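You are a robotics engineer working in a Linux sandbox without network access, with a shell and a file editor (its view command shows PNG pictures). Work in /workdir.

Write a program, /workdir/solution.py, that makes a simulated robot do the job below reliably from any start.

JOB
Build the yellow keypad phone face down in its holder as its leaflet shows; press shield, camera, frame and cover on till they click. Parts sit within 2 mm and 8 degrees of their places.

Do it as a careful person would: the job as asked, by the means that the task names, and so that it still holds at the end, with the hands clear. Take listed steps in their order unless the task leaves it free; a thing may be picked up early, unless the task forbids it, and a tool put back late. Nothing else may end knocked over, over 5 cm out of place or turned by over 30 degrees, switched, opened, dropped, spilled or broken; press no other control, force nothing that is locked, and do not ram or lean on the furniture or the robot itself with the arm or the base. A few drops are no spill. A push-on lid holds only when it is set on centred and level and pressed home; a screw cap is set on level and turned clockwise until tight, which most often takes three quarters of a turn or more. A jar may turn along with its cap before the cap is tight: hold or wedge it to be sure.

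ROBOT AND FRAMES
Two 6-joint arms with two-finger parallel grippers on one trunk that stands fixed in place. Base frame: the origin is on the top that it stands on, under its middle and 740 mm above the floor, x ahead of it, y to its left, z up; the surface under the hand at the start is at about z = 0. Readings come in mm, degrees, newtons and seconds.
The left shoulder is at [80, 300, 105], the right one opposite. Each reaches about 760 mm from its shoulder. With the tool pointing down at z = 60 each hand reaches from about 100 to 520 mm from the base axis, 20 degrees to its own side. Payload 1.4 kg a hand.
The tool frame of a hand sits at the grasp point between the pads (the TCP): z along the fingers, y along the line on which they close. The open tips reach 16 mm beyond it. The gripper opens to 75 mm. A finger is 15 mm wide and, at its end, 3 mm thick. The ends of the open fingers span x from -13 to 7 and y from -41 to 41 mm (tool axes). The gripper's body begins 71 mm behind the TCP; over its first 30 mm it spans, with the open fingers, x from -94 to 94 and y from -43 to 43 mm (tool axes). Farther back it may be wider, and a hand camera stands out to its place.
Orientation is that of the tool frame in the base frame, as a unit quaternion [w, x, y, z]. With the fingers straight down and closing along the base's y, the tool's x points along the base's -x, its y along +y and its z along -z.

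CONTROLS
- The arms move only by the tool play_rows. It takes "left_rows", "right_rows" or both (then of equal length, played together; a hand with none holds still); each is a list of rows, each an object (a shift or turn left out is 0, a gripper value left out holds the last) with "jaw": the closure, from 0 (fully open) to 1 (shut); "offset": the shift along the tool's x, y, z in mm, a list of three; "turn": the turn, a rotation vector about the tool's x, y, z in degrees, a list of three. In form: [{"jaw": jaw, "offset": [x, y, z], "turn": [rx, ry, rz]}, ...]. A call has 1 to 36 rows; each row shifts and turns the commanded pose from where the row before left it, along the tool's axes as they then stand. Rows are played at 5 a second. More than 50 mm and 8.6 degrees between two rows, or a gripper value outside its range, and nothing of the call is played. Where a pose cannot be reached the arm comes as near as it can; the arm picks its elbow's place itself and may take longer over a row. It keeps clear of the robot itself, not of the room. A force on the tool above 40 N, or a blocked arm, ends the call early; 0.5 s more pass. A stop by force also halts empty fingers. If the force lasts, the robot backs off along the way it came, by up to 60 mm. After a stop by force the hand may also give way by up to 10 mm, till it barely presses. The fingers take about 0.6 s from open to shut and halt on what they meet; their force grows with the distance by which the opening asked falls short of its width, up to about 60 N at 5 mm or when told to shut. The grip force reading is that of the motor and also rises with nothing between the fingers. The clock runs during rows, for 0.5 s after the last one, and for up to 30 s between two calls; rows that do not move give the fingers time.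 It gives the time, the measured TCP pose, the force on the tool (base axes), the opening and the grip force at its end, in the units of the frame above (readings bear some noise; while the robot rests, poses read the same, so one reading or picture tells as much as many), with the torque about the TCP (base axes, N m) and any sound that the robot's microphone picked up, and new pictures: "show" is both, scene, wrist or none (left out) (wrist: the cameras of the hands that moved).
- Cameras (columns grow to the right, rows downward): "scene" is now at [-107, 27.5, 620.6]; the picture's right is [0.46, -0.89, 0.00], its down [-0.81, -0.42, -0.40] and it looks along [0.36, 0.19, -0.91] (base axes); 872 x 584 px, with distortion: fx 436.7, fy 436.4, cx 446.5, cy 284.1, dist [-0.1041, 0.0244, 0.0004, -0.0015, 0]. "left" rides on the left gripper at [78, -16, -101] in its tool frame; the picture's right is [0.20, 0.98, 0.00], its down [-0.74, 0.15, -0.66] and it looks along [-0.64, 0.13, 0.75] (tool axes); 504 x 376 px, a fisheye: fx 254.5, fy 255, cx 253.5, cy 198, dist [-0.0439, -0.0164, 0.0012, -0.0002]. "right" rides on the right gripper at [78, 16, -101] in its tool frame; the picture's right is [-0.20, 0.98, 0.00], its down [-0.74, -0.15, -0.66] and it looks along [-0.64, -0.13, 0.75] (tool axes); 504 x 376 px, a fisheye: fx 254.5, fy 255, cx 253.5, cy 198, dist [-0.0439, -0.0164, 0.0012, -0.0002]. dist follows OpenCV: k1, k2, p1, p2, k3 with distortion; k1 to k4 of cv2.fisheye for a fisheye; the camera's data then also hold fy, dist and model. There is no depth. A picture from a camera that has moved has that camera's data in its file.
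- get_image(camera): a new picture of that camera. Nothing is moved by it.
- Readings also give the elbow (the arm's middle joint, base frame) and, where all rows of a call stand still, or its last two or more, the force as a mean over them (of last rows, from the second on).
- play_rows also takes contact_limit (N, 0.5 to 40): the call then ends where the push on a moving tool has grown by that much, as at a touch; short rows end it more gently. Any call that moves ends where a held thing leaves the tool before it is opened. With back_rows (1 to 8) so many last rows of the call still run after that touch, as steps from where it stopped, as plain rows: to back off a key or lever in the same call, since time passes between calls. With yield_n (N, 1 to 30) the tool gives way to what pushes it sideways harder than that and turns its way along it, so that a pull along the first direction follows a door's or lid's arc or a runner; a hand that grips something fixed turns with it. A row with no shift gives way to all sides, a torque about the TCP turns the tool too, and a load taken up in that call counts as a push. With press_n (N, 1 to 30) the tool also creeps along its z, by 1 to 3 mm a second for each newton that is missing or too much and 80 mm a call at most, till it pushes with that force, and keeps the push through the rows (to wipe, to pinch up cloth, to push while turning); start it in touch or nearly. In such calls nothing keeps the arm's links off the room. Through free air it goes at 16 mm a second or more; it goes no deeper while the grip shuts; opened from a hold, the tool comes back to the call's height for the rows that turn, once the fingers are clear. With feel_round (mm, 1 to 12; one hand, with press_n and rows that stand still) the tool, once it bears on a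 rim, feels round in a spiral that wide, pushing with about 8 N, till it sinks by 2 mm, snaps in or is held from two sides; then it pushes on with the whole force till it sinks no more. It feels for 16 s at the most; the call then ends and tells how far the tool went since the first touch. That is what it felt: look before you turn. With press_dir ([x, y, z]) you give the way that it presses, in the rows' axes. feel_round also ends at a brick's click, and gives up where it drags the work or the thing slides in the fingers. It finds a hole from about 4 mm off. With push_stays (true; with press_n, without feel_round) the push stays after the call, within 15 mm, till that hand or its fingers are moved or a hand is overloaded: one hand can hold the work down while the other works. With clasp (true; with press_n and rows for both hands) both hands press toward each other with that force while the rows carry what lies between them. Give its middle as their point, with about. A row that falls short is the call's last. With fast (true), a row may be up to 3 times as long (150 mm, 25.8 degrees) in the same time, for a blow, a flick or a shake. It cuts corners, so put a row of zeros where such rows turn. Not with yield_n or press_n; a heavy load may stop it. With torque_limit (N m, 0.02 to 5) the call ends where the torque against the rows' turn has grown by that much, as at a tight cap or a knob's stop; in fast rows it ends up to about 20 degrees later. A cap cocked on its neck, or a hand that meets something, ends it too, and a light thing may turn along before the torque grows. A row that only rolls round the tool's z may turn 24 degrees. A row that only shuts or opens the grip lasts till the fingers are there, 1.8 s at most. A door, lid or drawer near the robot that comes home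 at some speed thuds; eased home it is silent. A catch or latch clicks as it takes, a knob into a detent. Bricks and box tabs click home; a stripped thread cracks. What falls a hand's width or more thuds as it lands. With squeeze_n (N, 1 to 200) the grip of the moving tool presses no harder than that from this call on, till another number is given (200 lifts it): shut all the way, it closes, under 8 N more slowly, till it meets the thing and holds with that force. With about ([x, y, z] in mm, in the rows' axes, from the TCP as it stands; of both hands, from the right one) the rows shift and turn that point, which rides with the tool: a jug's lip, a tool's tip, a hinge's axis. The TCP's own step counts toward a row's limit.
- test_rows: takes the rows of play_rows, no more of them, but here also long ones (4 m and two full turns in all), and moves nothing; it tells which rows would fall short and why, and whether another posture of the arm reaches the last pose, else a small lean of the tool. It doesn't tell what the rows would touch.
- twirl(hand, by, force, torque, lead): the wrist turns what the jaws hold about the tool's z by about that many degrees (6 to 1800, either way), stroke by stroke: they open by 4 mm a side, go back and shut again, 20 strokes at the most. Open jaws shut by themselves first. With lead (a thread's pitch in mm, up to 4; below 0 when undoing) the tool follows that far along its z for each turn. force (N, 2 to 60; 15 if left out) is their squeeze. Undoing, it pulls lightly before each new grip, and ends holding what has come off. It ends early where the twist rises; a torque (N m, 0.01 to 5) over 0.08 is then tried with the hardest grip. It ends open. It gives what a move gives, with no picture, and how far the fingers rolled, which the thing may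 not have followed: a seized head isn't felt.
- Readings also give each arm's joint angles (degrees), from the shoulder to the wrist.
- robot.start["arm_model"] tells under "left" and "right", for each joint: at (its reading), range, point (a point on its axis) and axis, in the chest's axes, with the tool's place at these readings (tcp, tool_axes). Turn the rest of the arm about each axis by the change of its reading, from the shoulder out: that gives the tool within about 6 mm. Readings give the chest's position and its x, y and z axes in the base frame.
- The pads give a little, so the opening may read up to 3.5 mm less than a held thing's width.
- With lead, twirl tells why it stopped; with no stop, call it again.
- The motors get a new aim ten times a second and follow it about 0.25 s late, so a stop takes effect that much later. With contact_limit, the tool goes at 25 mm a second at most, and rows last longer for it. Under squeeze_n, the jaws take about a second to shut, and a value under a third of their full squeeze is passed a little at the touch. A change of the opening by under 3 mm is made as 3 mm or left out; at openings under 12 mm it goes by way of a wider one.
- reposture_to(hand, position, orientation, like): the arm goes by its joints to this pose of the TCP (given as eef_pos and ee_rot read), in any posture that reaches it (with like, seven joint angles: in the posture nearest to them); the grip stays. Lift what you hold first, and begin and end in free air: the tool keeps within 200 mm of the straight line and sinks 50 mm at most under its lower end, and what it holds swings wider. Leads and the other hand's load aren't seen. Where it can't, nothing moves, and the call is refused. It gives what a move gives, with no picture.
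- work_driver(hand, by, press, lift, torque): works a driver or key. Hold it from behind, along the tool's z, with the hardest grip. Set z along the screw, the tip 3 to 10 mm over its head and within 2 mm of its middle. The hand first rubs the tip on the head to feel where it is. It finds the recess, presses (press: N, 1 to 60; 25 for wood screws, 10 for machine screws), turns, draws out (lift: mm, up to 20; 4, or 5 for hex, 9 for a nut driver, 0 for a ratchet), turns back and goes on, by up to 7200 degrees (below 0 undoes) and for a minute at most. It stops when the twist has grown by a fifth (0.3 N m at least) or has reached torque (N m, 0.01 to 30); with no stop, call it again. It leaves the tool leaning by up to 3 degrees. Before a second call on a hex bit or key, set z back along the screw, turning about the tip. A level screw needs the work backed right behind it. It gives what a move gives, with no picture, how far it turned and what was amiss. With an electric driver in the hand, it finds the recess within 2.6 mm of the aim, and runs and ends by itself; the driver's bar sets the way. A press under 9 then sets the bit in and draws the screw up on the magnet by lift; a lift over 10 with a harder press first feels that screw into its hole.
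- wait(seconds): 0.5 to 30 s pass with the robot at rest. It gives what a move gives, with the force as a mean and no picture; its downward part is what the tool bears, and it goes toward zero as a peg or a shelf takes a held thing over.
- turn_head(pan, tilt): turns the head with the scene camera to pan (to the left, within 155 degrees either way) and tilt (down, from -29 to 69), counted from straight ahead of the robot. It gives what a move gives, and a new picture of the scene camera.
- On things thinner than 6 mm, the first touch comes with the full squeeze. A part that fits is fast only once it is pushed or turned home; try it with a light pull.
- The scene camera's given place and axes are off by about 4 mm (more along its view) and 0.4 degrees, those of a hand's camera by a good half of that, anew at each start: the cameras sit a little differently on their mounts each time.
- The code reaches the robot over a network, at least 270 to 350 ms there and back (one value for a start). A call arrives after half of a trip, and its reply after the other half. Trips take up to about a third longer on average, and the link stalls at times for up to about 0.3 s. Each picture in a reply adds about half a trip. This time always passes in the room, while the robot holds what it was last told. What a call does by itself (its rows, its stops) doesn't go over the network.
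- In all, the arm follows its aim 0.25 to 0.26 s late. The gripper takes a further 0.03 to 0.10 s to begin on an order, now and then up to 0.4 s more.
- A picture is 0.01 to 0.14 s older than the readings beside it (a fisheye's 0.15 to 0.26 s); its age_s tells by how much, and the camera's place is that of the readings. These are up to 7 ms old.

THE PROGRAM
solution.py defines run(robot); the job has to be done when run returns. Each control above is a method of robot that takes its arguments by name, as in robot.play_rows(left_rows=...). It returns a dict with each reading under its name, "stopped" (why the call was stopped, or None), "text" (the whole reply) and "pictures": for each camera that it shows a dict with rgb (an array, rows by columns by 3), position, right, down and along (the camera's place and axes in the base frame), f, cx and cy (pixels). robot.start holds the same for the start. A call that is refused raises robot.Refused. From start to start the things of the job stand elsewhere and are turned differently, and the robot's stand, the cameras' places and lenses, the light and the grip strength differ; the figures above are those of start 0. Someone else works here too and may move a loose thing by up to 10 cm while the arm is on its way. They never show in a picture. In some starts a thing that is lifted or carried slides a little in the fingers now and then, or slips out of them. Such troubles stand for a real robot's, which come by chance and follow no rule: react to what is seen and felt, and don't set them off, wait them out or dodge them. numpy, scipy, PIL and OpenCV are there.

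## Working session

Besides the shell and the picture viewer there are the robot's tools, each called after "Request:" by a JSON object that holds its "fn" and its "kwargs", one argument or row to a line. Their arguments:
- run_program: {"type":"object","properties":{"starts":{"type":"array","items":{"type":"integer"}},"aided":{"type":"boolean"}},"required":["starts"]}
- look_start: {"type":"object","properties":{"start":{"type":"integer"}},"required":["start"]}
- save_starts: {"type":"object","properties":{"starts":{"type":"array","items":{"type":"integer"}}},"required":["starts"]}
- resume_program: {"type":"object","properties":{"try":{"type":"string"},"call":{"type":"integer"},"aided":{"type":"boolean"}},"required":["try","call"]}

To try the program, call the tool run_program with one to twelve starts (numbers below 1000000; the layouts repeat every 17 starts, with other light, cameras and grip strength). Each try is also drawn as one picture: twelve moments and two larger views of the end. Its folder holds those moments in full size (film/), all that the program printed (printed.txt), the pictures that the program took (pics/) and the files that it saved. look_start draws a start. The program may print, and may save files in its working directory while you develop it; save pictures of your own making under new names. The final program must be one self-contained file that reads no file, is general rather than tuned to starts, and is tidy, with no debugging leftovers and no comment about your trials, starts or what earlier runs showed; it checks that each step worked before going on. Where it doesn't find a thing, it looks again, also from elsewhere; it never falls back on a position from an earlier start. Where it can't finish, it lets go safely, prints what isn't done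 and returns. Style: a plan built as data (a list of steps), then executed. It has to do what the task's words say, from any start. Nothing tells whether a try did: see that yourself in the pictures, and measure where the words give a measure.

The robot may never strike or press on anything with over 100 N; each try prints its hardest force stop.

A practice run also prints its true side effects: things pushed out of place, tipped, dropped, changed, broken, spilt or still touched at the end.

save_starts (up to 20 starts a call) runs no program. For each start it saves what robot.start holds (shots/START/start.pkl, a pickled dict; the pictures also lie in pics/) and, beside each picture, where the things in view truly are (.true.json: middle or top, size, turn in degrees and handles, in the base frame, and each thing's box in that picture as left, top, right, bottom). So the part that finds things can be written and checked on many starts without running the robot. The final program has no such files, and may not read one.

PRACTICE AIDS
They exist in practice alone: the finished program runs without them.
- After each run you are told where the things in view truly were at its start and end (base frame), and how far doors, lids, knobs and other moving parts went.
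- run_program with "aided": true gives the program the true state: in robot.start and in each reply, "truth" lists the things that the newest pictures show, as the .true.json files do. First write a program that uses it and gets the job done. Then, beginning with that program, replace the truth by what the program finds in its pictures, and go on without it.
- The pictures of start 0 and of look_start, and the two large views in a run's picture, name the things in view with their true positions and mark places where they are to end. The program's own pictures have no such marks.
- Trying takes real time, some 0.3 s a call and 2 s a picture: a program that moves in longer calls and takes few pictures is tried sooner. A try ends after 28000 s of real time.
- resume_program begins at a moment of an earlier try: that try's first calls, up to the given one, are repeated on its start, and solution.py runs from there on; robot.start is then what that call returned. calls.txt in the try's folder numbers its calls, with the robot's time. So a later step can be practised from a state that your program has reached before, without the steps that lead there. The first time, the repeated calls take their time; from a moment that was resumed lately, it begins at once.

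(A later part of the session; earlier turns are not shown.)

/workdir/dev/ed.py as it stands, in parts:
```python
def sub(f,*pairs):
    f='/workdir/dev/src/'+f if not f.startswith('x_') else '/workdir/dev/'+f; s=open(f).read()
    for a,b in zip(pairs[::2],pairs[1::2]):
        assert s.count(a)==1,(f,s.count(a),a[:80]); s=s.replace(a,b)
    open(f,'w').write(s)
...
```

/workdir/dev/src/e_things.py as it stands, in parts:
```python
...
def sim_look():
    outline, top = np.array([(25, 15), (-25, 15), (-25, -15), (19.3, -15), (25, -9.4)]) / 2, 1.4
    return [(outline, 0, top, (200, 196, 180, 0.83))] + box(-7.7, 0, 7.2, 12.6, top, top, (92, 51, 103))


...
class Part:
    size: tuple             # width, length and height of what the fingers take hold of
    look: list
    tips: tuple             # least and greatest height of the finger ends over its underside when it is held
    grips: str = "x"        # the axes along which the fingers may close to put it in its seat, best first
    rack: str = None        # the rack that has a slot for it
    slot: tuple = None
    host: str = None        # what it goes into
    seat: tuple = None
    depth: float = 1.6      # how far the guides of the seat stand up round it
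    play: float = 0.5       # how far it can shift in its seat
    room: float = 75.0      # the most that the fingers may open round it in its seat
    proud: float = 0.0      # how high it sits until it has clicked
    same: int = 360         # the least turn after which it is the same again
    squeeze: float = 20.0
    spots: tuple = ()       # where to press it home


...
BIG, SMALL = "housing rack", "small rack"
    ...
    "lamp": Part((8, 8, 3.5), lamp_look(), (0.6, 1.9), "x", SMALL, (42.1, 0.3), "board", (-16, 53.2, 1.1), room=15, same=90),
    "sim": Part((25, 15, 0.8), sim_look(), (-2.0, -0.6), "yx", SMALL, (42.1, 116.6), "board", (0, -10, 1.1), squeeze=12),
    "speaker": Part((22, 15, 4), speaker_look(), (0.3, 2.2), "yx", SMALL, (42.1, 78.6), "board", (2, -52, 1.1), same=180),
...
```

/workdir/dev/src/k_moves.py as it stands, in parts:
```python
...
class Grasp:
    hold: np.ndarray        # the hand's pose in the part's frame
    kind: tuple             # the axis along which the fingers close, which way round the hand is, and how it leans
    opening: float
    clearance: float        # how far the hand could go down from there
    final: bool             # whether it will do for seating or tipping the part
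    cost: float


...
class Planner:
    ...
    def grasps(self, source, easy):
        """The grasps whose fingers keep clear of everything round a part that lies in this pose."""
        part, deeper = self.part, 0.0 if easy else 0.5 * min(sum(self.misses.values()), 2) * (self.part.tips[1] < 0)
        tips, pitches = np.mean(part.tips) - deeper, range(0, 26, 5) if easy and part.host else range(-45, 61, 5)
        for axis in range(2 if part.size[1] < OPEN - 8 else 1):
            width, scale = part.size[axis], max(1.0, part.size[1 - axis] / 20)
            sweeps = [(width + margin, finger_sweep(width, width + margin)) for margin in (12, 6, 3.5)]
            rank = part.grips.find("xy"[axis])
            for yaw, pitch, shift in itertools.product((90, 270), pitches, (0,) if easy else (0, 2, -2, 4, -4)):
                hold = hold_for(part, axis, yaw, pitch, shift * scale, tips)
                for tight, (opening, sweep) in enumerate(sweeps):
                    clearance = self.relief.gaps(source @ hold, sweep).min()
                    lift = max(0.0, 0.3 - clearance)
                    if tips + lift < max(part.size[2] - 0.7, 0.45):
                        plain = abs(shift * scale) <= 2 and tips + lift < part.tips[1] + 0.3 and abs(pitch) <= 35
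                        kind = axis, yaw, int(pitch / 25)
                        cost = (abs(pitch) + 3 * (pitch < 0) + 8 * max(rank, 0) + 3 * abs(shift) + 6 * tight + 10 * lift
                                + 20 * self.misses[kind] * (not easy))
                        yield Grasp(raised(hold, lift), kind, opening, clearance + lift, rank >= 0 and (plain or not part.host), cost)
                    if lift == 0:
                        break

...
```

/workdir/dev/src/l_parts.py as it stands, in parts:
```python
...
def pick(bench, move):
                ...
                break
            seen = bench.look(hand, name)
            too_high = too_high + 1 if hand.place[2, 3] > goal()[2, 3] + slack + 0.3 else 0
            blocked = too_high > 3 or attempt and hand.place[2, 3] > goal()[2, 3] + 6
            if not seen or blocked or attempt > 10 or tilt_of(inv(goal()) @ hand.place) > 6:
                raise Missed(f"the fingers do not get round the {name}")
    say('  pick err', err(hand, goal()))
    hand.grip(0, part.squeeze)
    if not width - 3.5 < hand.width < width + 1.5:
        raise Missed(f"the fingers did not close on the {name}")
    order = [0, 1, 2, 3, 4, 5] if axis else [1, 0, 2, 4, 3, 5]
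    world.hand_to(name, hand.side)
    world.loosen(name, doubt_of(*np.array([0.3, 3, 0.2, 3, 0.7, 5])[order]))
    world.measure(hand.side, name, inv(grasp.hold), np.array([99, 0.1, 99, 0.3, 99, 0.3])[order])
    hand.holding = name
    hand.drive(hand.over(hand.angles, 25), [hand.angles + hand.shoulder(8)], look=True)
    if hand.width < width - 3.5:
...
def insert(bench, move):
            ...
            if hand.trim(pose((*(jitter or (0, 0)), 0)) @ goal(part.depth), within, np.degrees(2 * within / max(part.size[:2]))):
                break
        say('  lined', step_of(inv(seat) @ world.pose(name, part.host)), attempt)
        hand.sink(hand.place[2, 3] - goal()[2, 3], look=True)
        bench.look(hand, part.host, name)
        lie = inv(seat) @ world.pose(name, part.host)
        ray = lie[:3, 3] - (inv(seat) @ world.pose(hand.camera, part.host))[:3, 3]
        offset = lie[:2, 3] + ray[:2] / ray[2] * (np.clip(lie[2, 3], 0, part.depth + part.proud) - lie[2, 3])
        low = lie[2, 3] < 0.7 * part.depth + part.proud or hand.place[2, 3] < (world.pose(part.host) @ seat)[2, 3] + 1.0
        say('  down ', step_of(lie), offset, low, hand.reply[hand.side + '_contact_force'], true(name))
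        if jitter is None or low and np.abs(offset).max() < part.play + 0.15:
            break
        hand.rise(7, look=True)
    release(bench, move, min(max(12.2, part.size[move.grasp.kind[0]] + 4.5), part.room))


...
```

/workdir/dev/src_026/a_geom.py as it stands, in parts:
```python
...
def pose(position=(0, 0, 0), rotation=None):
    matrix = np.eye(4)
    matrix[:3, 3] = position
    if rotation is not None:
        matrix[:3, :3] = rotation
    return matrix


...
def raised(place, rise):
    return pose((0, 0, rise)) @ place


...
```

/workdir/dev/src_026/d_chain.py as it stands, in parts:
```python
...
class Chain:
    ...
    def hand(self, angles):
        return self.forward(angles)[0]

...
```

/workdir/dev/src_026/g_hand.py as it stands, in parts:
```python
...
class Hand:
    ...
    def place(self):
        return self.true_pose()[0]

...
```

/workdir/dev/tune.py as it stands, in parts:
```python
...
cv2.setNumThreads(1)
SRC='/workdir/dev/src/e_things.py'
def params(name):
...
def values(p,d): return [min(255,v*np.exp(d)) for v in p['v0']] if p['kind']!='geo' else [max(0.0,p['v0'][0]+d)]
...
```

```bash
cd /workdir/dev; cat > /tmp/e.py <<'E'
from ed import *
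sub('e_things.py','''sim_look(), (-2.0, -0.6), "yx", SMALL, (42.1, 116.6), "board", (0, -10, 1.1), squeeze=12),''','''sim_look(), (-3.0, -1.8), "yx", SMALL, (42.1, 116.6), "board", (0, -10, 1.1), squeeze=12, give=1.1),''',
'''    squeeze: float = 20.0
''','''    squeeze: float = 20.0
    give: float = 3.5       # the most that the pads give in a sound grip: they give more on a bare corner
''')
sub('k_moves.py','''    opening: float
    clearance''','''    opening: float
    least: float            # the least opening at which the shut fingers hold the part soundly
    clearance''',
'''        part, deeper = self.part, 0.0 if easy else 0.5 * min(sum(self.misses.values()), 2) * (self.part.tips[1] < 0)
        tips, pitches = np.mean(part.tips) - deeper, range(0, 26, 5) if easy and part.host else range(-45, 61, 5)
''','''        part, missed = self.part, 0 if easy else min(sum(self.misses.values()), 2)
        tips, give = np.mean(part.tips) - 0.5 * missed * (part.tips[1] < 0), min(part.give + 0.3 * missed, 3.5)
        pitches = range(0, 26, 5) if easy and part.host else range(-45, 61, 5)
''',
'''                        yield Grasp(raised(hold, lift), kind, opening, clearance + lift, rank >= 0 and (plain or not part.host), cost)''',
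'''                        final = rank >= 0 and (plain or not part.host)
                        yield Grasp(raised(hold, lift), kind, opening, width - give, clearance + lift, final, cost)''')
sub('l_parts.py','''    if not width - 3.5 < hand.width < width + 1.5:''','''    if not grasp.least < hand.width < width + 1.5:''')
E
python /tmp/e.py 2>&1 || (cp /tmp/e.py e_tmp.py; python e_tmp.py); grep -n "Grasp(" src/*.py x_*.py; ./mk.sh x_dev.py; python pl.py 2>&1 | grep -o "^[0-9]*:\|sim:[^|]*" | tr '\n' ' '
```

```text
Traceback (most recent call last):
  File "/tmp/e.py", line 1, in <module>
    from ed import *
ModuleNotFoundError: No module named 'ed'
src/k_moves.py:149:                        yield Grasp(raised(hold, lift), kind, opening, width - give, clearance + lift, final, cost)
0: sim:lx p35 o12 z1.3 c63  1: 2: sim:lx p35 o12 z1.3 c55  3: 4: 5: 6: 7: sim:rx p10 o12 z-1.3 c30  8: 9: 10: sim:lx p35 o12 z1.3 c61  11: sim:ry p0 o12 z-2.4 c31 12: 13: sim:ly p25 o12 z0.3 c37  14: 15: 16: sim:rx p10 o12 z-1.3 c30 
```

```bash
cd /workdir/dev; cat > e_tmp.py <<'E'
from ed import *
sub('e_things.py','''"board", (0, -10, 1.1), squeeze=12, give=1.1),''','''"board", (0, -10, 1.1), 3.0,
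                squeeze=12, give=1.1),''',
'''    depth: float = 1.6      # how far the guides of the seat stand up round it''','''    depth: float = 1.6      # how high over its seat it is when it, or the fingers, meet the guides''')
sub('l_parts.py','''        low = lie[2, 3] < 0.7 * part.depth + part.proud or hand.place[2, 3] < (world.pose(part.host) @ seat)[2, 3] + 1.0
''','''        floor = (world.pose(part.host) @ seat)[2, 3] + max(1.0, -np.mean(part.tips))
        low = lie[2, 3] < 0.7 * part.depth + part.proud or hand.place[2, 3] < floor
''')
E
python e_tmp.py; ./mk.sh x_dev.py
```

```text
(no output)
```

Request:
{"fn": "run_program", "kwargs": {
  "starts": [20,22,23,24,26,27,28,29],
  "aided": true
}}

```text
start 20: the program ran to its end; ended at 1503 s after 443 calls; force stops 0; side effects: none; picture: runs/029_start20/film.png
truly, at the start (base frame, mm): front shell middle [370.0, -18.0, 18.0], turned -88.0 degrees; rubber keypad middle [277.0, -243.0, 16.0], turned -91.0 degrees; display module middle [182.0, -55.0, 2.0], turned -36.0 degrees; blue earpiece middle [254.0, -319.0, 15.0], turned -91.0 degrees; circuit board middle [367.0, 68.0, 15.0], turned -88.0 degrees; torch lamp middle [205.0, -221.0, 2.0], turned -97.0 degrees; vibration motor middle [404.0, -321.0, 16.0], turned -91.0 degrees; ringer speaker middle [444.0, -322.0, 15.0], turned -91.0 degrees; sim card middle [482.0, -322.0, 13.0], turned -91.0 degrees; green battery middle [445.0, -245.0, 16.0], turned -91.0 degrees; shield can middle [211.0, -121.0, 2.0], turned -55.0 degrees; square camera middle [329.0, -320.0, 15.0], turned -91.0 degrees; inner frame middle [365.0, 154.0, 18.0], turned -88.0 degrees; battery cover middle [362.0, 240.0, 17.0], turned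 -88.0 degrees; small parts rack middle [367.0, -279.0, 7.0], turned -91.0 degrees; sim tray packet middle [305.0, 375.0, 14.0], turned -15.0 degrees
truly, at the end (base frame, mm): front shell middle [345.0, -130.0, 27.0], turned -90.0 degrees; circuit board middle [344.0, -129.0, 29.0], turned -90.0 degrees; green battery middle [335.0, -130.0, 34.0], turned -90.0 degrees; inner frame middle [345.0, -130.0, 31.0], turned -90.0 degrees; battery cover middle [345.0, -130.0, 35.0], turned -90.0 degrees; microscope camera middle [245.0, -470.0, 21.0], turned -90.0 degrees; zoom lens middle [330.0, -472.0, 48.0], turned -90.0 degrees; spacer tube middle [305.0, -542.0, 23.0], turned -90.0 degrees; collar middle [240.0, -542.0, 6.0], turned -90.0 degrees; adapter ring middle [240.0, -398.0, 12.0], turned -90.0 degrees; clamp nut middle [315.0, -405.0, 12.0], turned -90.0 degrees; sim tray packet middle [305.0, 375.0, 14.0], turned -15.0 degrees; dimmer knob middle [365.0, -542.0, 9.0], turned -90.0 degrees; lamp bracket middle [297.0, -623.0, 10.0], turned -90.0 degrees; screen bracket middle [425.0, -564.0, 9.0], turned -90.0 degrees; small parts rack middle [367.0, -279.0, 7.0], turned -91.0 degrees
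calls 444 troubles 1

start 22: the program ran to its end; ended at 1525 s after 507 calls; force stops 0; side effects: none; picture: runs/029_start22/film.png
truly, at the start (base frame, mm): front shell middle [218.0, 36.0, 18.0], turned -100.0 degrees; rubber keypad middle [264.0, -170.0, 16.0], turned -90.0 degrees; display module middle [125.0, -135.0, 2.0], turned -56.0 degrees; blue earpiece middle [242.0, -247.0, 15.0], turned -90.0 degrees; circuit board middle [232.0, 120.0, 15.0], turned -100.0 degrees; torch lamp middle [189.0, -299.0, 2.0], turned -135.0 degrees; vibration motor middle [392.0, -248.0, 16.0], turned -90.0 degrees; ringer speaker middle [432.0, -248.0, 15.0], turned -90.0 degrees; sim card middle [470.0, -248.0, 13.0], turned -90.0 degrees; green battery middle [432.0, -171.0, 16.0], turned -90.0 degrees; shield can middle [252.0, -270.0, 8.0], turned 86.0 degrees; square camera middle [317.0, -248.0, 15.0], turned -90.0 degrees; inner frame middle [247.0, 205.0, 18.0], turned -100.0 degrees; battery cover middle [261.0, 290.0, 17.0], turned -100.0 degrees; clamp nut middle [315.0, -355.0, 12.0], turned -90.0 degrees; small parts rack middle [354.0, -206.0, 7.0], turned -90.0 degrees
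truly, at the end (base frame, mm): front shell middle [345.0, -80.0, 27.0], turned -90.0 degrees; inner frame middle [345.0, -80.0, 31.0], turned -90.0 degrees; battery cover middle [345.0, -80.0, 35.0], turned -90.0 degrees; microscope camera middle [245.0, -420.0, 21.0], turned -90.0 degrees; collar middle [240.0, -492.0, 6.0], turned -90.0 degrees; spacer tube middle [305.0, -492.0, 23.0], turned -90.0 degrees; zoom lens middle [330.0, -422.0, 48.0], turned -90.0 degrees; sim tray packet middle [305.0, 425.0, 14.0], turned -15.0 degrees; lamp bracket middle [297.0, -573.0, 10.0], turned -90.0 degrees; adapter ring middle [240.0, -348.0, 12.0], turned -90.0 degrees; dimmer knob middle [365.0, -492.0, 9.0], turned -90.0 degrees; clamp nut middle [315.0, -355.0, 12.0], turned -90.0 degrees; screen bracket middle [425.0, -514.0, 9.0], turned -90.0 degrees; microscope base middle [330.0, -720.0, 20.0], turned -90.0 degrees; solder paste middle [535.0, -415.0, 20.0], turned -90.0 degrees; small parts rack middle [354.0, -206.0, 7.0], turned -90.0 degrees
calls 508 troubles 1

start 23: the program ran to its end; ended at 1809 s after 559 calls; force stops 0; side effects: none; picture: runs/029_start23/film.png
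truly, at the start (base frame, mm): front shell middle [416.0, -39.0, 18.0], turned -92.0 degrees; rubber keypad middle [283.0, -230.0, 16.0], turned -91.0 degrees; display module middle [122.0, -184.0, 2.0], turned -43.0 degrees; blue earpiece middle [260.0, -307.0, 15.0], turned -91.0 degrees; circuit board middle [418.0, 47.0, 15.0], turned -92.0 degrees; torch lamp middle [408.0, 9.0, 8.0], turned 17.0 degrees; vibration motor middle [410.0, -309.0, 16.0], turned -91.0 degrees; ringer speaker middle [450.0, -309.0, 15.0], turned -91.0 degrees; sim card middle [488.0, -310.0, 13.0], turned -91.0 degrees; green battery middle [451.0, -232.0, 16.0], turned -91.0 degrees; shield can middle [483.0, -332.0, 8.0], turned -36.0 degrees; square camera middle [335.0, -308.0, 15.0], turned -91.0 degrees; inner frame middle [420.0, 133.0, 18.0], turned -92.0 degrees; battery cover middle [423.0, 219.0, 17.0], turned -92.0 degrees; small parts rack middle [372.0, -266.0, 7.0], turned -91.0 degrees; sim tray packet middle [305.0, 375.0, 14.0], turned -15.0 degrees
truly, at the end (base frame, mm): front shell middle [345.0, -130.0, 27.0], turned -90.0 degrees; inner frame middle [345.0, -130.0, 31.0], turned -90.0 degrees; battery cover middle [345.0, -130.0, 35.0], turned -90.0 degrees; microscope camera middle [245.0, -470.0, 21.0], turned -90.0 degrees; zoom lens middle [330.0, -472.0, 48.0], turned -90.0 degrees; spacer tube middle [305.0, -542.0, 23.0], turned -90.0 degrees; collar middle [240.0, -542.0, 6.0], turned -90.0 degrees; adapter ring middle [240.0, -398.0, 12.0], turned -90.0 degrees; clamp nut middle [315.0, -405.0, 12.0], turned -90.0 degrees; sim tray packet middle [305.0, 375.0, 14.0], turned -15.0 degrees; dimmer knob middle [365.0, -542.0, 9.0], turned -90.0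 degrees; lamp bracket middle [297.0, -623.0, 10.0], turned -90.0 degrees; screen bracket middle [425.0, -564.0, 9.0], turned -90.0 degrees; small parts rack middle [372.0, -265.0, 7.0], turned -90.0 degrees; solder paste middle [535.0, -465.0, 20.0], turned -90.0 degrees; microscope base middle [330.0, -770.0, 20.0], turned -90.0 degrees
calls 560 troubles 1

start 24: the program ran to its end; ended at 2367 s after 600 calls; force stops 0; side effects: none; picture: runs/029_start24/film.png
truly, at the start (base frame, mm): front shell middle [302.0, 115.0, 18.0], turned -70.0 degrees; rubber keypad middle [275.0, -130.0, 16.0], turned -90.0 degrees; display module middle [180.0, -50.0, 2.0], turned 91.0 degrees; blue earpiece middle [253.0, -207.0, 15.0], turned -90.0 degrees; circuit board middle [273.0, 196.0, 15.0], turned -70.0 degrees; torch lamp middle [446.0, 8.0, 2.0], turned -40.0 degrees; vibration motor middle [403.0, -207.0, 16.0], turned -90.0 degrees; ringer speaker middle [443.0, -207.0, 15.0], turned -90.0 degrees; sim card middle [481.0, -207.0, 13.0], turned -90.0 degrees; green battery middle [443.0, -130.0, 16.0], turned -90.0 degrees; shield can middle [496.0, 28.0, 2.0], turned 4.0 degrees; square camera middle [328.0, -207.0, 15.0], turned -90.0 degrees; inner frame middle [244.0, 277.0, 18.0], turned -70.0 degrees; battery cover middle [215.0, 358.0, 17.0], turned -70.0 degrees; zoom lens middle [330.0, -372.0, 48.0], turned -90.0 degrees; clamp nut middle [315.0, -305.0, 12.0], turned -90.0 degrees
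truly, at the end (base frame, mm): front shell middle [345.0, -30.0, 27.0], turned -90.0 degrees; circuit board middle [345.0, -30.0, 29.0], turned -90.0 degrees; torch lamp middle [399.0, -15.0, 31.0], turned 0.0 degrees; vibration motor middle [379.0, -15.0, 31.0], turned -91.0 degrees; ringer speaker middle [443.0, -207.0, 15.0], turned -90.0 degrees; sim card middle [441.0, -164.0, 6.0], turned -11.0 degrees; green battery middle [443.0, -130.0, 16.0], turned -90.0 degrees; shield can middle [378.0, -38.0, 31.0], turned -90.0 degrees; square camera middle [398.0, -31.0, 31.0], turned -91.0 degrees; inner frame middle [244.0, 277.0, 18.0], turned -70.0 degrees; battery cover middle [215.0, 358.0, 17.0], turned -70.0 degrees; collar middle [240.0, -442.0, 6.0], turned -90.0 degrees; spacer tube middle [305.0, -442.0, 23.0], turned -90.0 degrees; sim tray packet middle [305.0, 475.0, 14.0], turned -15.0 degrees; microscope camera middle [245.0, -370.0, 21.0], turned -90.0 degrees; lamp bracket middle [297.0, -523.0, 10.0], turned -90.0 degrees
Stopped: the sim is nowhere to be seen. Not done: fit sim, fit speaker, check motor lamp sim speaker, fit frame, press frame motor lamp sim speaker, fit battery, fit cover, press cover, check shell
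calls 601 troubles 3

start 26: the program ran to its end; ended at 1510 s after 474 calls; force stops 0; side effects: none; picture: runs/029_start26/film.png
truly, at the start (base frame, mm): front shell middle [411.0, 99.0, 18.0], turned -86.0 degrees; rubber keypad middle [174.0, -121.0, 16.0], turned -93.0 degrees; display module middle [224.0, 34.0, 2.0], turned -152.0 degrees; blue earpiece middle [149.0, -197.0, 15.0], turned -93.0 degrees; circuit board middle [405.0, 185.0, 15.0], turned -86.0 degrees; torch lamp middle [445.0, -80.0, 2.0], turned 87.0 degrees; vibration motor middle [299.0, -203.0, 16.0], turned -93.0 degrees; ringer speaker middle [338.0, -205.0, 15.0], turned -93.0 degrees; sim card middle [376.0, -207.0, 13.0], turned -93.0 degrees; green battery middle [342.0, -128.0, 16.0], turned -93.0 degrees; shield can middle [486.0, -42.0, 2.0], turned 74.0 degrees; square camera middle [224.0, -200.0, 15.0], turned -93.0 degrees; inner frame middle [398.0, 271.0, 18.0], turned -86.0 degrees; battery cover middle [392.0, 357.0, 17.0], turned -86.0 degrees; housing rack middle [402.0, 228.0, 7.0], turned -86.0 degrees; zoom lens middle [330.0, -372.0, 48.0], turned -90.0 degrees
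truly, at the end (base frame, mm): front shell middle [345.0, -30.0, 27.0], turned -90.0 degrees; inner frame middle [345.0, -30.0, 31.0], turned -90.0 degrees; battery cover middle [345.0, -30.0, 35.0], turned -90.0 degrees; collar middle [240.0, -442.0, 6.0], turned -90.0 degrees; spacer tube middle [305.0, -442.0, 23.0], turned -90.0 degrees; sim tray packet middle [305.0, 475.0, 14.0], turned -15.0 degrees; microscope camera middle [245.0, -370.0, 21.0], turned -90.0 degrees; lamp bracket middle [297.0, -523.0, 10.0], turned -90.0 degrees; zoom lens middle [330.0, -372.0, 48.0], turned -90.0 degrees; dimmer knob middle [365.0, -442.0, 9.0], turned -90.0 degrees; adapter ring middle [240.0, -298.0, 12.0], turned -90.0 degrees; clamp nut middle [315.0, -305.0, 12.0], turned -90.0 degrees; screen bracket middle [425.0, -464.0, 9.0], turned -90.0 degrees; microscope base middle [330.0, -670.0, 20.0], turned -90.0 degrees; housing rack middle [402.0, 228.0, 7.0], turned -86.0 degrees; solder paste middle [535.0, -365.0, 20.0], turned -90.0 degrees
calls 475 troubles 2

start 27: the program ran to its end; ended at 1737 s after 515 calls; force stops 0; side effects: none; picture: runs/029_start27/film.png
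truly, at the start (base frame, mm): front shell middle [324.0, 299.0, 18.0], turned -100.0 degrees; rubber keypad middle [265.0, 42.0, 16.0], turned -88.0 degrees; display module middle [156.0, 266.0, 2.0], turned 23.0 degrees; blue earpiece middle [246.0, -36.0, 15.0], turned -88.0 degrees; circuit board middle [339.0, 384.0, 15.0], turned -100.0 degrees; torch lamp middle [228.0, -54.0, 8.0], turned -1.0 degrees; vibration motor middle [396.0, -30.0, 16.0], turned -88.0 degrees; ringer speaker middle [436.0, -29.0, 15.0], turned -88.0 degrees; sim card middle [474.0, -28.0, 13.0], turned -88.0 degrees; green battery middle [433.0, 48.0, 16.0], turned -88.0 degrees; shield can middle [122.0, 89.0, 2.0], turned 2.0 degrees; square camera middle [321.0, -33.0, 15.0], turned -88.0 degrees; inner frame middle [354.0, 469.0, 18.0], turned -100.0 degrees; battery cover middle [369.0, 553.0, 17.0], turned -100.0 degrees; screen bracket middle [425.0, -264.0, 9.0], turned -90.0 degrees; dimmer knob middle [365.0, -242.0, 9.0], turned -90.0 degrees
truly, at the end (base frame, mm): front shell middle [345.0, 170.0, 27.0], turned -90.0 degrees; inner frame middle [345.0, 170.0, 31.0], turned -90.0 degrees; battery cover middle [345.0, 170.0, 35.0], turned -90.0 degrees; microscope base middle [330.0, -470.0, 20.0], turned -90.0 degrees; housing rack middle [347.0, 426.0, 7.0], turned -100.0 degrees; focus arm middle [296.0, -612.0, 20.0], turned -90.0 degrees; lamp bracket middle [297.0, -323.0, 10.0], turned -90.0 degrees; collar middle [240.0, -242.0, 6.0], turned -90.0 degrees; spacer tube middle [305.0, -242.0, 23.0], turned -90.0 degrees; ring light middle [430.0, -612.0, 11.0], turned -90.0 degrees; dimmer knob middle [365.0, -242.0, 9.0], turned -90.0 degrees; screen bracket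 middle [425.0, -264.0, 9.0], turned -90.0 degrees; microscope camera middle [245.0, -170.0, 21.0], turned -90.0 degrees; zoom lens middle [330.0, -172.0, 48.0], turned -90.0 degrees; microscope parts rack middle [352.0, -765.0, 11.0], turned -90.0 degrees; microscope leaflet middle [614.0, -450.0, 133.0], turned -90.0 degrees
calls 516 troubles 3

start 28: the program ran to its end; ended at 1798 s after 542 calls; force stops 0; side effects: none; picture: runs/029_start28/film.png
truly, at the start (base frame, mm): front shell middle [386.0, 108.0, 18.0], turned -84.0 degrees; rubber keypad middle [277.0, -144.0, 16.0], turned -82.0 degrees; display module middle [480.0, -18.0, 2.0], turned 47.0 degrees; blue earpiece middle [266.0, -224.0, 15.0], turned -82.0 degrees; circuit board middle [378.0, 194.0, 15.0], turned -84.0 degrees; torch lamp middle [186.0, -78.0, 2.0], turned 144.0 degrees; vibration motor middle [414.0, -203.0, 16.0], turned -82.0 degrees; ringer speaker middle [454.0, -198.0, 15.0], turned -82.0 degrees; sim card middle [492.0, -193.0, 13.0], turned -82.0 degrees; green battery middle [443.0, -122.0, 16.0], turned -82.0 degrees; shield can middle [241.0, 109.0, 2.0], turned 115.0 degrees; square camera middle [340.0, -214.0, 15.0], turned -82.0 degrees; inner frame middle [369.0, 279.0, 18.0], turned -84.0 degrees; battery cover middle [360.0, 365.0, 17.0], turned -84.0 degrees; zoom lens middle [330.0, -372.0, 48.0], turned -90.0 degrees; housing rack middle [373.0, 237.0, 7.0], turned -84.0 degrees
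truly, at the end (base frame, mm): front shell middle [345.0, -30.0, 27.0], turned -90.0 degrees; inner frame middle [345.0, -30.0, 31.0], turned -90.0 degrees; battery cover middle [345.0, -30.0, 35.0], turned -90.0 degrees; collar middle [240.0, -442.0, 6.0], turned -90.0 degrees; spacer tube middle [305.0, -442.0, 23.0], turned -90.0 degrees; sim tray packet middle [305.0, 475.0, 14.0], turned -15.0 degrees; microscope camera middle [245.0, -370.0, 21.0], turned -90.0 degrees; lamp bracket middle [297.0, -523.0, 10.0], turned -90.0 degrees; zoom lens middle [330.0, -372.0, 48.0], turned -90.0 degrees; dimmer knob middle [365.0, -442.0, 9.0], turned -90.0 degrees; adapter ring middle [240.0, -298.0, 12.0], turned -90.0 degrees; clamp nut middle [315.0, -305.0, 12.0], turned -90.0 degrees; screen bracket middle [425.0, -464.0, 9.0], turned -90.0 degrees; microscope base middle [330.0, -670.0, 20.0], turned -90.0 degrees; housing rack middle [373.0, 237.0, 7.0], turned -84.0 degrees; solder paste middle [535.0, -365.0, 20.0], turned -90.0 degrees
calls 543 troubles 0

start 29: the program ran to its end; ended at 1913 s after 505 calls; force stops 0; side effects: none; picture: runs/029_start29/film.png
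truly, at the start (base frame, mm): front shell middle [248.0, -8.0, 18.0], turned -87.0 degrees; rubber keypad middle [275.0, -230.0, 16.0], turned -90.0 degrees; display module middle [414.0, -402.0, 2.0], turned 174.0 degrees; blue earpiece middle [253.0, -307.0, 15.0], turned -90.0 degrees; circuit board middle [244.0, 77.0, 15.0], turned -87.0 degrees; torch lamp middle [169.0, -113.0, 2.0], turned 22.0 degrees; vibration motor middle [403.0, -307.0, 16.0], turned -90.0 degrees; ringer speaker middle [443.0, -307.0, 15.0], turned -90.0 degrees; sim card middle [481.0, -307.0, 13.0], turned -90.0 degrees; green battery middle [443.0, -230.0, 16.0], turned -90.0 degrees; shield can middle [445.0, -92.0, 2.0], turned -63.0 degrees; square camera middle [328.0, -307.0, 15.0], turned -90.0 degrees; inner frame middle [239.0, 163.0, 18.0], turned -87.0 degrees; battery cover middle [235.0, 249.0, 17.0], turned -87.0 degrees; small parts rack middle [365.0, -265.0, 7.0], turned -90.0 degrees; sim tray packet middle [305.0, 375.0, 14.0], turned -15.0 degrees
truly, at the end (base frame, mm): front shell middle [345.0, -130.0, 27.0], turned -90.0 degrees; rubber keypad middle [313.0, -130.0, 25.0], turned -90.0 degrees; display module middle [367.0, -130.0, 25.0], turned -90.0 degrees; blue earpiece middle [401.0, -130.0, 25.0], turned -90.0 degrees; circuit board middle [346.0, -130.0, 29.0], turned -90.0 degrees; torch lamp middle [399.0, -115.0, 31.0], turned 0.0 degrees; vibration motor middle [379.0, -115.0, 31.0], turned 90.0 degrees; ringer speaker middle [443.0, -307.0, 15.0], turned -90.0 degrees; sim card middle [337.0, -129.0, 30.0], turned -95.0 degrees; green battery middle [443.0, -230.0, 16.0], turned -90.0 degrees; shield can middle [379.0, -137.0, 31.0],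 turned 90.0 degrees; square camera middle [399.0, -130.0, 31.0], turned 1.0 degrees; inner frame middle [239.0, 163.0, 18.0], turned -87.0 degrees; battery cover middle [235.0, 249.0, 17.0], turned -87.0 degrees; microscope camera middle [245.0, -470.0, 21.0], turned -90.0 degrees; zoom lens middle [330.0, -472.0, 48.0], turned -90.0 degrees
Stopped: the sim does not go into its seat. Not done: fit sim, fit speaker, check motor lamp sim speaker, fit frame, press frame motor lamp sim speaker, fit battery, fit cover, press cover, check shell
calls 506 troubles 15
```

```bash
cd /workdir/runs; for s in 20 22 23 24 26 27 28 29; do echo "== $s"; grep -v "   see" 029_start$s/lines.txt | grep -E "TROUBLE" | grep -v "TROUBLE None" | cut -c1-150 | head -5;  grep -v "   see" 029_start$s/lines.txt | awk '/===== /{p=($0 ~ /fit sim/)} p && /kind|TROUBLE|in hand|RESULT|pick err|lined|down|FOUND/{print "   ", substr($0,1,190)}' | head -16; done
```

```text
== 20
    [302] right sim kind (1, 270, 0) hold [ -0.9   0.   -2.4   0.    0.  180. ] open 27 clear 4.21 to board [  0.  -10.    1.1   0.    0.    0. ] tip 0.00 cost 27.65
    [305]   pick err [-0.01 -0.2  -0.15  0.    0.03  0.17]
    [307]   in hand [-0.6   0.   -0.35  0.08  0.25 -0.11] 14.20
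    [308]   in hand [-0.54  0.02 -0.43  0.17 -0.13 -0.32] 14.20
    [312]   lined [-0.92  1.04 10.28  0.96  1.01 -0.26] 2
    [313]   down  [-0.36 -0.2   2.73 -0.23 -0.09 -0.19] [-0.36 -0.2 ] True [-0.7, -1.7, 3.4] [[335.0, -131.0, 33.0], [32.0, 35.0], -90.0, 7]
    [319] RESULT sim [ 0.16  0.09 -0.05  1.6   0.6  -0.25] misfit 0.21 3 [[336.0, -131.0, 29.0], [29.0, 30.0], -90.0, 0]
== 22
    [330] right sim kind (0, 90, 0) hold [ 0.    0.9  -1.84  3.93 -3.93 89.94] open 37 clear 4.53 to board [  0.  -10.    1.1   0.    0.    0. ] tip 0.00 cost 26.50
    [335]   pick err [-0.58  0.28  0.39  0.81  0.09 -0.1 ]
    [337]   in hand [-0.74  0.03  0.28 -0.06  0.13  0.07] 24.30
    [338]   in hand [-0.66  0.04  0.2  -0.09  0.01  0.09] 24.30
    [341]   lined [-0.87  0.92  8.27  1.21  0.87 -0.03] 1
    [342]   down  [-0.07 -0.03  3.55  0.22  0.28 -0.13] [0.02 0.43] True [-1.8, -2.4, 4.0] [[334.0, -80.0, 34.0], [33.0, 35.0], -89.0, 3]
    [348] RESULT sim [ 0.17  0.21 -0.19  1.9   1.53 -0.27] misfit 0.23 3 [[336.0, -81.0, 29.0], [29.0, 30.0], -90.0, 0]
== 23
    [327] right sim kind (0, 90, 0) hold [ 0.    0.89 -1.29  7.85 -7.85 89.75] open 37 clear 4.32 to board [  0.  -10.    1.1   0.    0.    0. ] tip 0.00 cost 28.52
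    [333]   pick err [ 0.41 -0.66 -0.01  0.07 -0.1  -0.19]
    [335]   in hand [ 0.18 -0.   -0.2   0.09 -0.25 -0.13] 24.20
    [336]   in hand [ 0.13 -0.   -0.22  0.19 -0.16 -0.25] 24.20
    [343]   lined [-0.76  1.37  8.61  1.14  0.72 -0.23] 5
    [344]   down  [-0.24  0.81  3.83  0.16  0.01 -0.18] [-0.12  1.64] True [-2.9, -1.1, 3.3] [[334.0, -130.0, 35.0], [33.0, 36.0], -91.0, 3]
    [351]   lined [-1.11  1.58 10.56  1.04  0.78 -0.17] 6
    [352]   down  [-0.37  0.58  3.62 -0.4  -0.27 -0.09] [-0.28  1.19] True [-2.9, -0.7, 3.6] [[334.0, -130.0, 35.0], [33.0, 36.0], -91.0, 4]
    [357]   lined [-1.02  2.25 11.43  0.96  0.4  -0.11] 4
    [358]   down  [-0.16  1.05  3.61 -0.61 -0.69 -0.05] [-0.06  1.65] True [-2.9, -1.3, 3.8] [[334.0, -130.0, 34.0], [33.0, 36.0], -91.0, 4]
    [360]   lined [-0.63  0.22  7.63 -0.21 -0.21  0.01] 1
    [361]   down  [-0.21 -0.46  3.77 -1.19 -0.88  0.1 ] [-0.09  0.28] True [-1.9, -0.7, 3.7] [[333.0, -130.0, 34.0], [33.0, 36.0], -91.0, 4]
    [367] RESULT sim [ 0.06  0.28 -0.15  2.11  0.88 -0.06] misfit 0.16 3 [[335.0, -131.0, 29.0], [29.0, 30.0], -90.0, 0]
== 24
[352] TROUBLE the fingers did not close on the motor
[433] TROUBLE the fingers did not close on the sim
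[448] TROUBLE the right arm stopped short: stopped in row 5 (right hand): the held thing left the tool; the commanded pose is now the measured one
    [427] right sim kind (0, 90, 0) hold [ 0.    0.89 -1.29  7.85 -7.85 89.75] open 37 clear 4.25 to board [  0.  -10.    1.1   0.    0.    0. ] tip 0.00 cost 30.30
    [432]   pick err [-0.36  0.56  0.45 -0.04  0.13  0.21]
    [433] TROUBLE the fingers did not close on the sim
    [439]  FOUND sim small rack [ 482.08 -206.31   12.9    -0.01    0.01  -89.97] [[481.0, -206.0, 13.0], [13.0, 14.0], -90.0, 0]
    [439] right sim kind (1, 270, 0) hold [ -0.9   0.   -2.9   0.    0.  180. ] open 27 clear 3.79 to board [  0.  -10.    1.1   0.    0.    0. ] tip 0.00 cost 35.94
    [445]   pick err [-0.45  0.39  0.53  0.29 -0.09 -0.44]
    [447]   in hand [ 0.18  0.02  0.45  0.1  -0.29 -0.13] 14.00
    [448] TROUBLE the right arm stopped short: stopped in row 5 (right hand): the held thing left the tool; the commanded pose is now the measured one
    [597] TROUBLE None
== 26
[328] TROUBLE the fingers did not close on the sim
    [322] right sim kind (0, 90, 0) hold [ 0.   0.9 -2.4  0.   0.  90. ] open 37 clear 4.43 to board [  0.  -10.    1.1   0.    0.    0. ] tip 0.00 cost 18.22
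    [327]   pick err [-0.83 -0.64 -0.45  0.02  0.31  0.15]
    [328] TROUBLE the fingers did not close on the sim
    [334]  FOUND sim small rack [ 378.39 -208.6    12.97   -0.04    0.02  -92.28] [[376.0, -208.0, 13.0], [13.0, 14.0], -92.0, 0]
    [334] right sim kind (1, 270, 0) hold [ -0.9   0.   -2.9   0.    0.  180. ] open 27 clear 3.96 to board [  0.  -10.    1.1   0.    0.    0. ] tip 0.00 cost 27.01
    [340]   pick err [-0.37  0.49  0.   -0.34 -0.28 -0.39]
    [342]   in hand [ 0.45  0.02  0.08 -0.02  0.42 -0.01] 14.30
    [343]   in hand [ 0.46  0.03  0.11 -0.03  0.2  -0.02] 14.30
    [345]   lined [-1.22  0.68 10.23  0.66  0.93  0.12] 0
    [346]   down  [-1.03  0.28  3.48 -0.24 -0.33  0.13] [-1.35  0.34] True [-1.5, -2.5, 3.0] [[335.0, -29.0, 33.0], [33.0, 34.0], -90.0, 0]
    [351]   lined [-1.31  0.78 10.56  0.42  0.36  0.13] 4
    [352]   down  [-0.06 -0.44  2.13 -0.6  -0.99  0.07] [-0.06 -0.44] True [-1.6, -1.3, 2.9] [[334.0, -30.0, 31.0], [31.0, 32.0], -90.0, 1]
    [358] RESULT sim [-0.12  0.44 -0.07  1.22  1.36  0.26] misfit 0.32 3 [[335.0, -30.0, 29.0], [29.0, 30.0], -90.0, 0]
== 27
[113] TROUBLE the left arm stopped short: out of reach
[306] TROUBLE the fingers do not get round the lamp upside down
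    [358] left sim kind (0, 90, 1) hold [  0.     3.49   1.27  27.41 -27.41  86.94] open 37 clear 4.30 to board [  0.  -10.    1.1   0.    0.    0. ] tip 0.00 cost 60.99
    [364]   pick err [ 0.81 -0.82 -0.29 -0.63 -0.2   0.41]
    [366]   in hand [ 0.58 -0.   -0.97 -0.08 -0.21  0.09] 24.30
    [367]   in hand [ 0.47  0.01 -1.02 -0.09 -0.35  0.05] 24.30
    [373]   lined [ 0.82  1.37 10.15  0.97 -0.75 -0.11] 4
    [374]   down  [ 0.05 -0.08  2.48 -0.43  0.09 -0.21] [ 0.05 -0.08] False [-3.8, 0.8, 3.8] [[336.0, 170.0, 32.0], [32.0, 33.0], -91.0, 0]
    [375]   lined [ 0.55  1.03  7.77  0.55 -0.48 -0.21] 0
    [376]   down  [ 0.03  0.23  2.48 -0.46  0.12 -0.2 ] [0.03 0.23] False [-2.2, 0.5, 3.0] [[336.0, 170.0, 32.0], [32.0, 33.0], -91.0, 0]
    [381]   lined [ 1.    2.15 11.68  0.96 -1.05 -0.46] 4
    [382]   down  [-0.21  0.58  2.51 -0.59 -0.03 -0.47] [-0.21  0.58] False [-1.6, 0.9, 2.4] [[336.0, 170.0, 32.0], [32.0, 33.0], -91.0, 0]
    [387]   lined [ 0.13  0.68  8.82  0.27 -0.58 -0.53] 4
    [388]   down  [-0.44 -0.36  2.53 -0.91  0.14 -0.51] [-0.44 -0.36] False [-2.4, 1.3, 3.6] [[335.0, 170.0, 32.0], [32.0, 33.0], -91.0, 1]
    [397]   lined [ 0.82  2.   11.26  0.65 -0.6  -0.56] 7
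    [398]   down  [-0.22  0.76  2.49 -0.89  0.37 -0.48] [-0.22  0.76] False [-3.1, 2.4, 3.0] [[337.0, 170.0, 32.0], [32.0, 33.0], -91.0, 1]
    [404] RESULT sim [-0.12  0.04 -0.18  1.29  0.6  -1.13] misfit -0.01 3 [[336.0, 170.0, 29.0], [29.0, 30.0], -90.0, 0]
== 28
    [386] right sim kind (1, 270, 0) hold [ -0.9   0.   -2.4   0.    0.  180. ] open 27 clear 4.16 to board [  0.  -10.    1.1   0.    0.    0. ] tip 0.00 cost 31.64
    [390]   pick err [-0.2   0.08  0.23 -0.05 -0.06 -0.21]
    [392]   in hand [-0.17  0.03  0.39 -0.06  0.31  0.02] 14.00
    [393]   in hand [-0.19  0.05  0.43 -0.2  -0.04  0.13] 14.00
    [397]   lined [-1.07  0.9  10.44  0.72  0.84  0.09] 2
    [398]   down  [ 0.14 -0.24  1.78 -0.31 -0.31  0.01] [ 0.14 -0.24] True [-2.2, -1.4, 4.2] [[335.0, -30.0, 31.0], [30.0, 33.0], -90.0, 6]
    [404] RESULT sim [ 0.03  0.12 -0.1   2.12  1.37 -0.14] misfit 0.35 3 [[335.0, -30.0, 29.0], [29.0, 30.0], -91.0, 0]
== 29
[240] TROUBLE the right arm stopped short: stopped in row 1 (right hand): the held thing left the tool; the commanded pose is now the measured one
[344] TROUBLE no hand can take the sim
[355] TROUBLE no hand can take the sim
[376] TROUBLE the fingers did not close on the sim
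[389] TROUBLE the fingers did not close on the sim
    [311] right sim kind (0, 90, 0) hold [ 0.    0.89 -1.29  7.85 -7.85 89.75] open 37 clear 4.37 to board [  0.  -10.    1.1   0.    0.    0. ] tip 0.00 cost 27.54
    [314]   pick err [-0.36 -0.69  0.6   0.16 -0.08 -0.09]
    [316]   in hand [-0.16  0.    0.85  0.   -0.11 -0.  ] 24.40
    [317]   in hand [-3.31  0.02 -0.51  0.04 -1.2  -0.09] 24.40
    [323]   lined [-0.46  1.24  8.71  1.16  0.27  0.  ] 4
    [324]   down  [-0.15  0.61  4.88  0.32 -0.41  0.13] [0.19 2.68] True [-0.9, -1.1, 3.9] [[333.0, -130.0, 36.0], [34.0, 37.0], -89.0, 10]
    [325]   lined [-0.92  1.7  11.24  1.45  0.34  0.15] 0
    [326]   down  [-0.23  1.    4.89  0.33 -0.47  0.2 ] [0.11 3.09] True [-3.3, -1.7, 5.1] [[334.0, -130.0, 36.0], [34.0, 37.0], -89.0, 9]
    [328]   lined [-0.77  1.89  9.76  1.17  0.07  0.15] 1
    [329]   down  [-0.13  0.86  4.93  0.2  -0.49  0.27] [0.22 2.98] True [-1.9, -2.0, 4.1] [[334.0, -130.0, 36.0], [34.0, 37.0], -89.0, 10]
    [333]   lined [-0.67  1.25 12.48  1.22  0.17  0.3 ] 3
    [334]   down  [ 0.14  0.26  5.03 -0.11 -0.64  0.35] [0.51 2.46] False [-1.4, -2.2, 4.2] [[333.0, -131.0, 36.0], [34.0, 37.0], -89.0, 10]
    [337]   lined [-1.19  1.91 12.85  1.42  0.3   0.31] 2
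    [338]   down  [-0.12  0.34  4.9  -0.06 -0.67  0.4 ] [0.22 2.42] True [-3.2, -2.7, 4.9] [[333.0, -130.0, 36.0], [34.0, 37.0], -89.0, 10]
    [344] RESULT sim [-0.01 -2.37  0.51 -4.6   1.28  1.41] misfit 3.45 3 [[333.0, -130.0, 30.0], [29.0, 32.0], -89.0, 6]
    [344] TROUBLE no hand can take the sim
```

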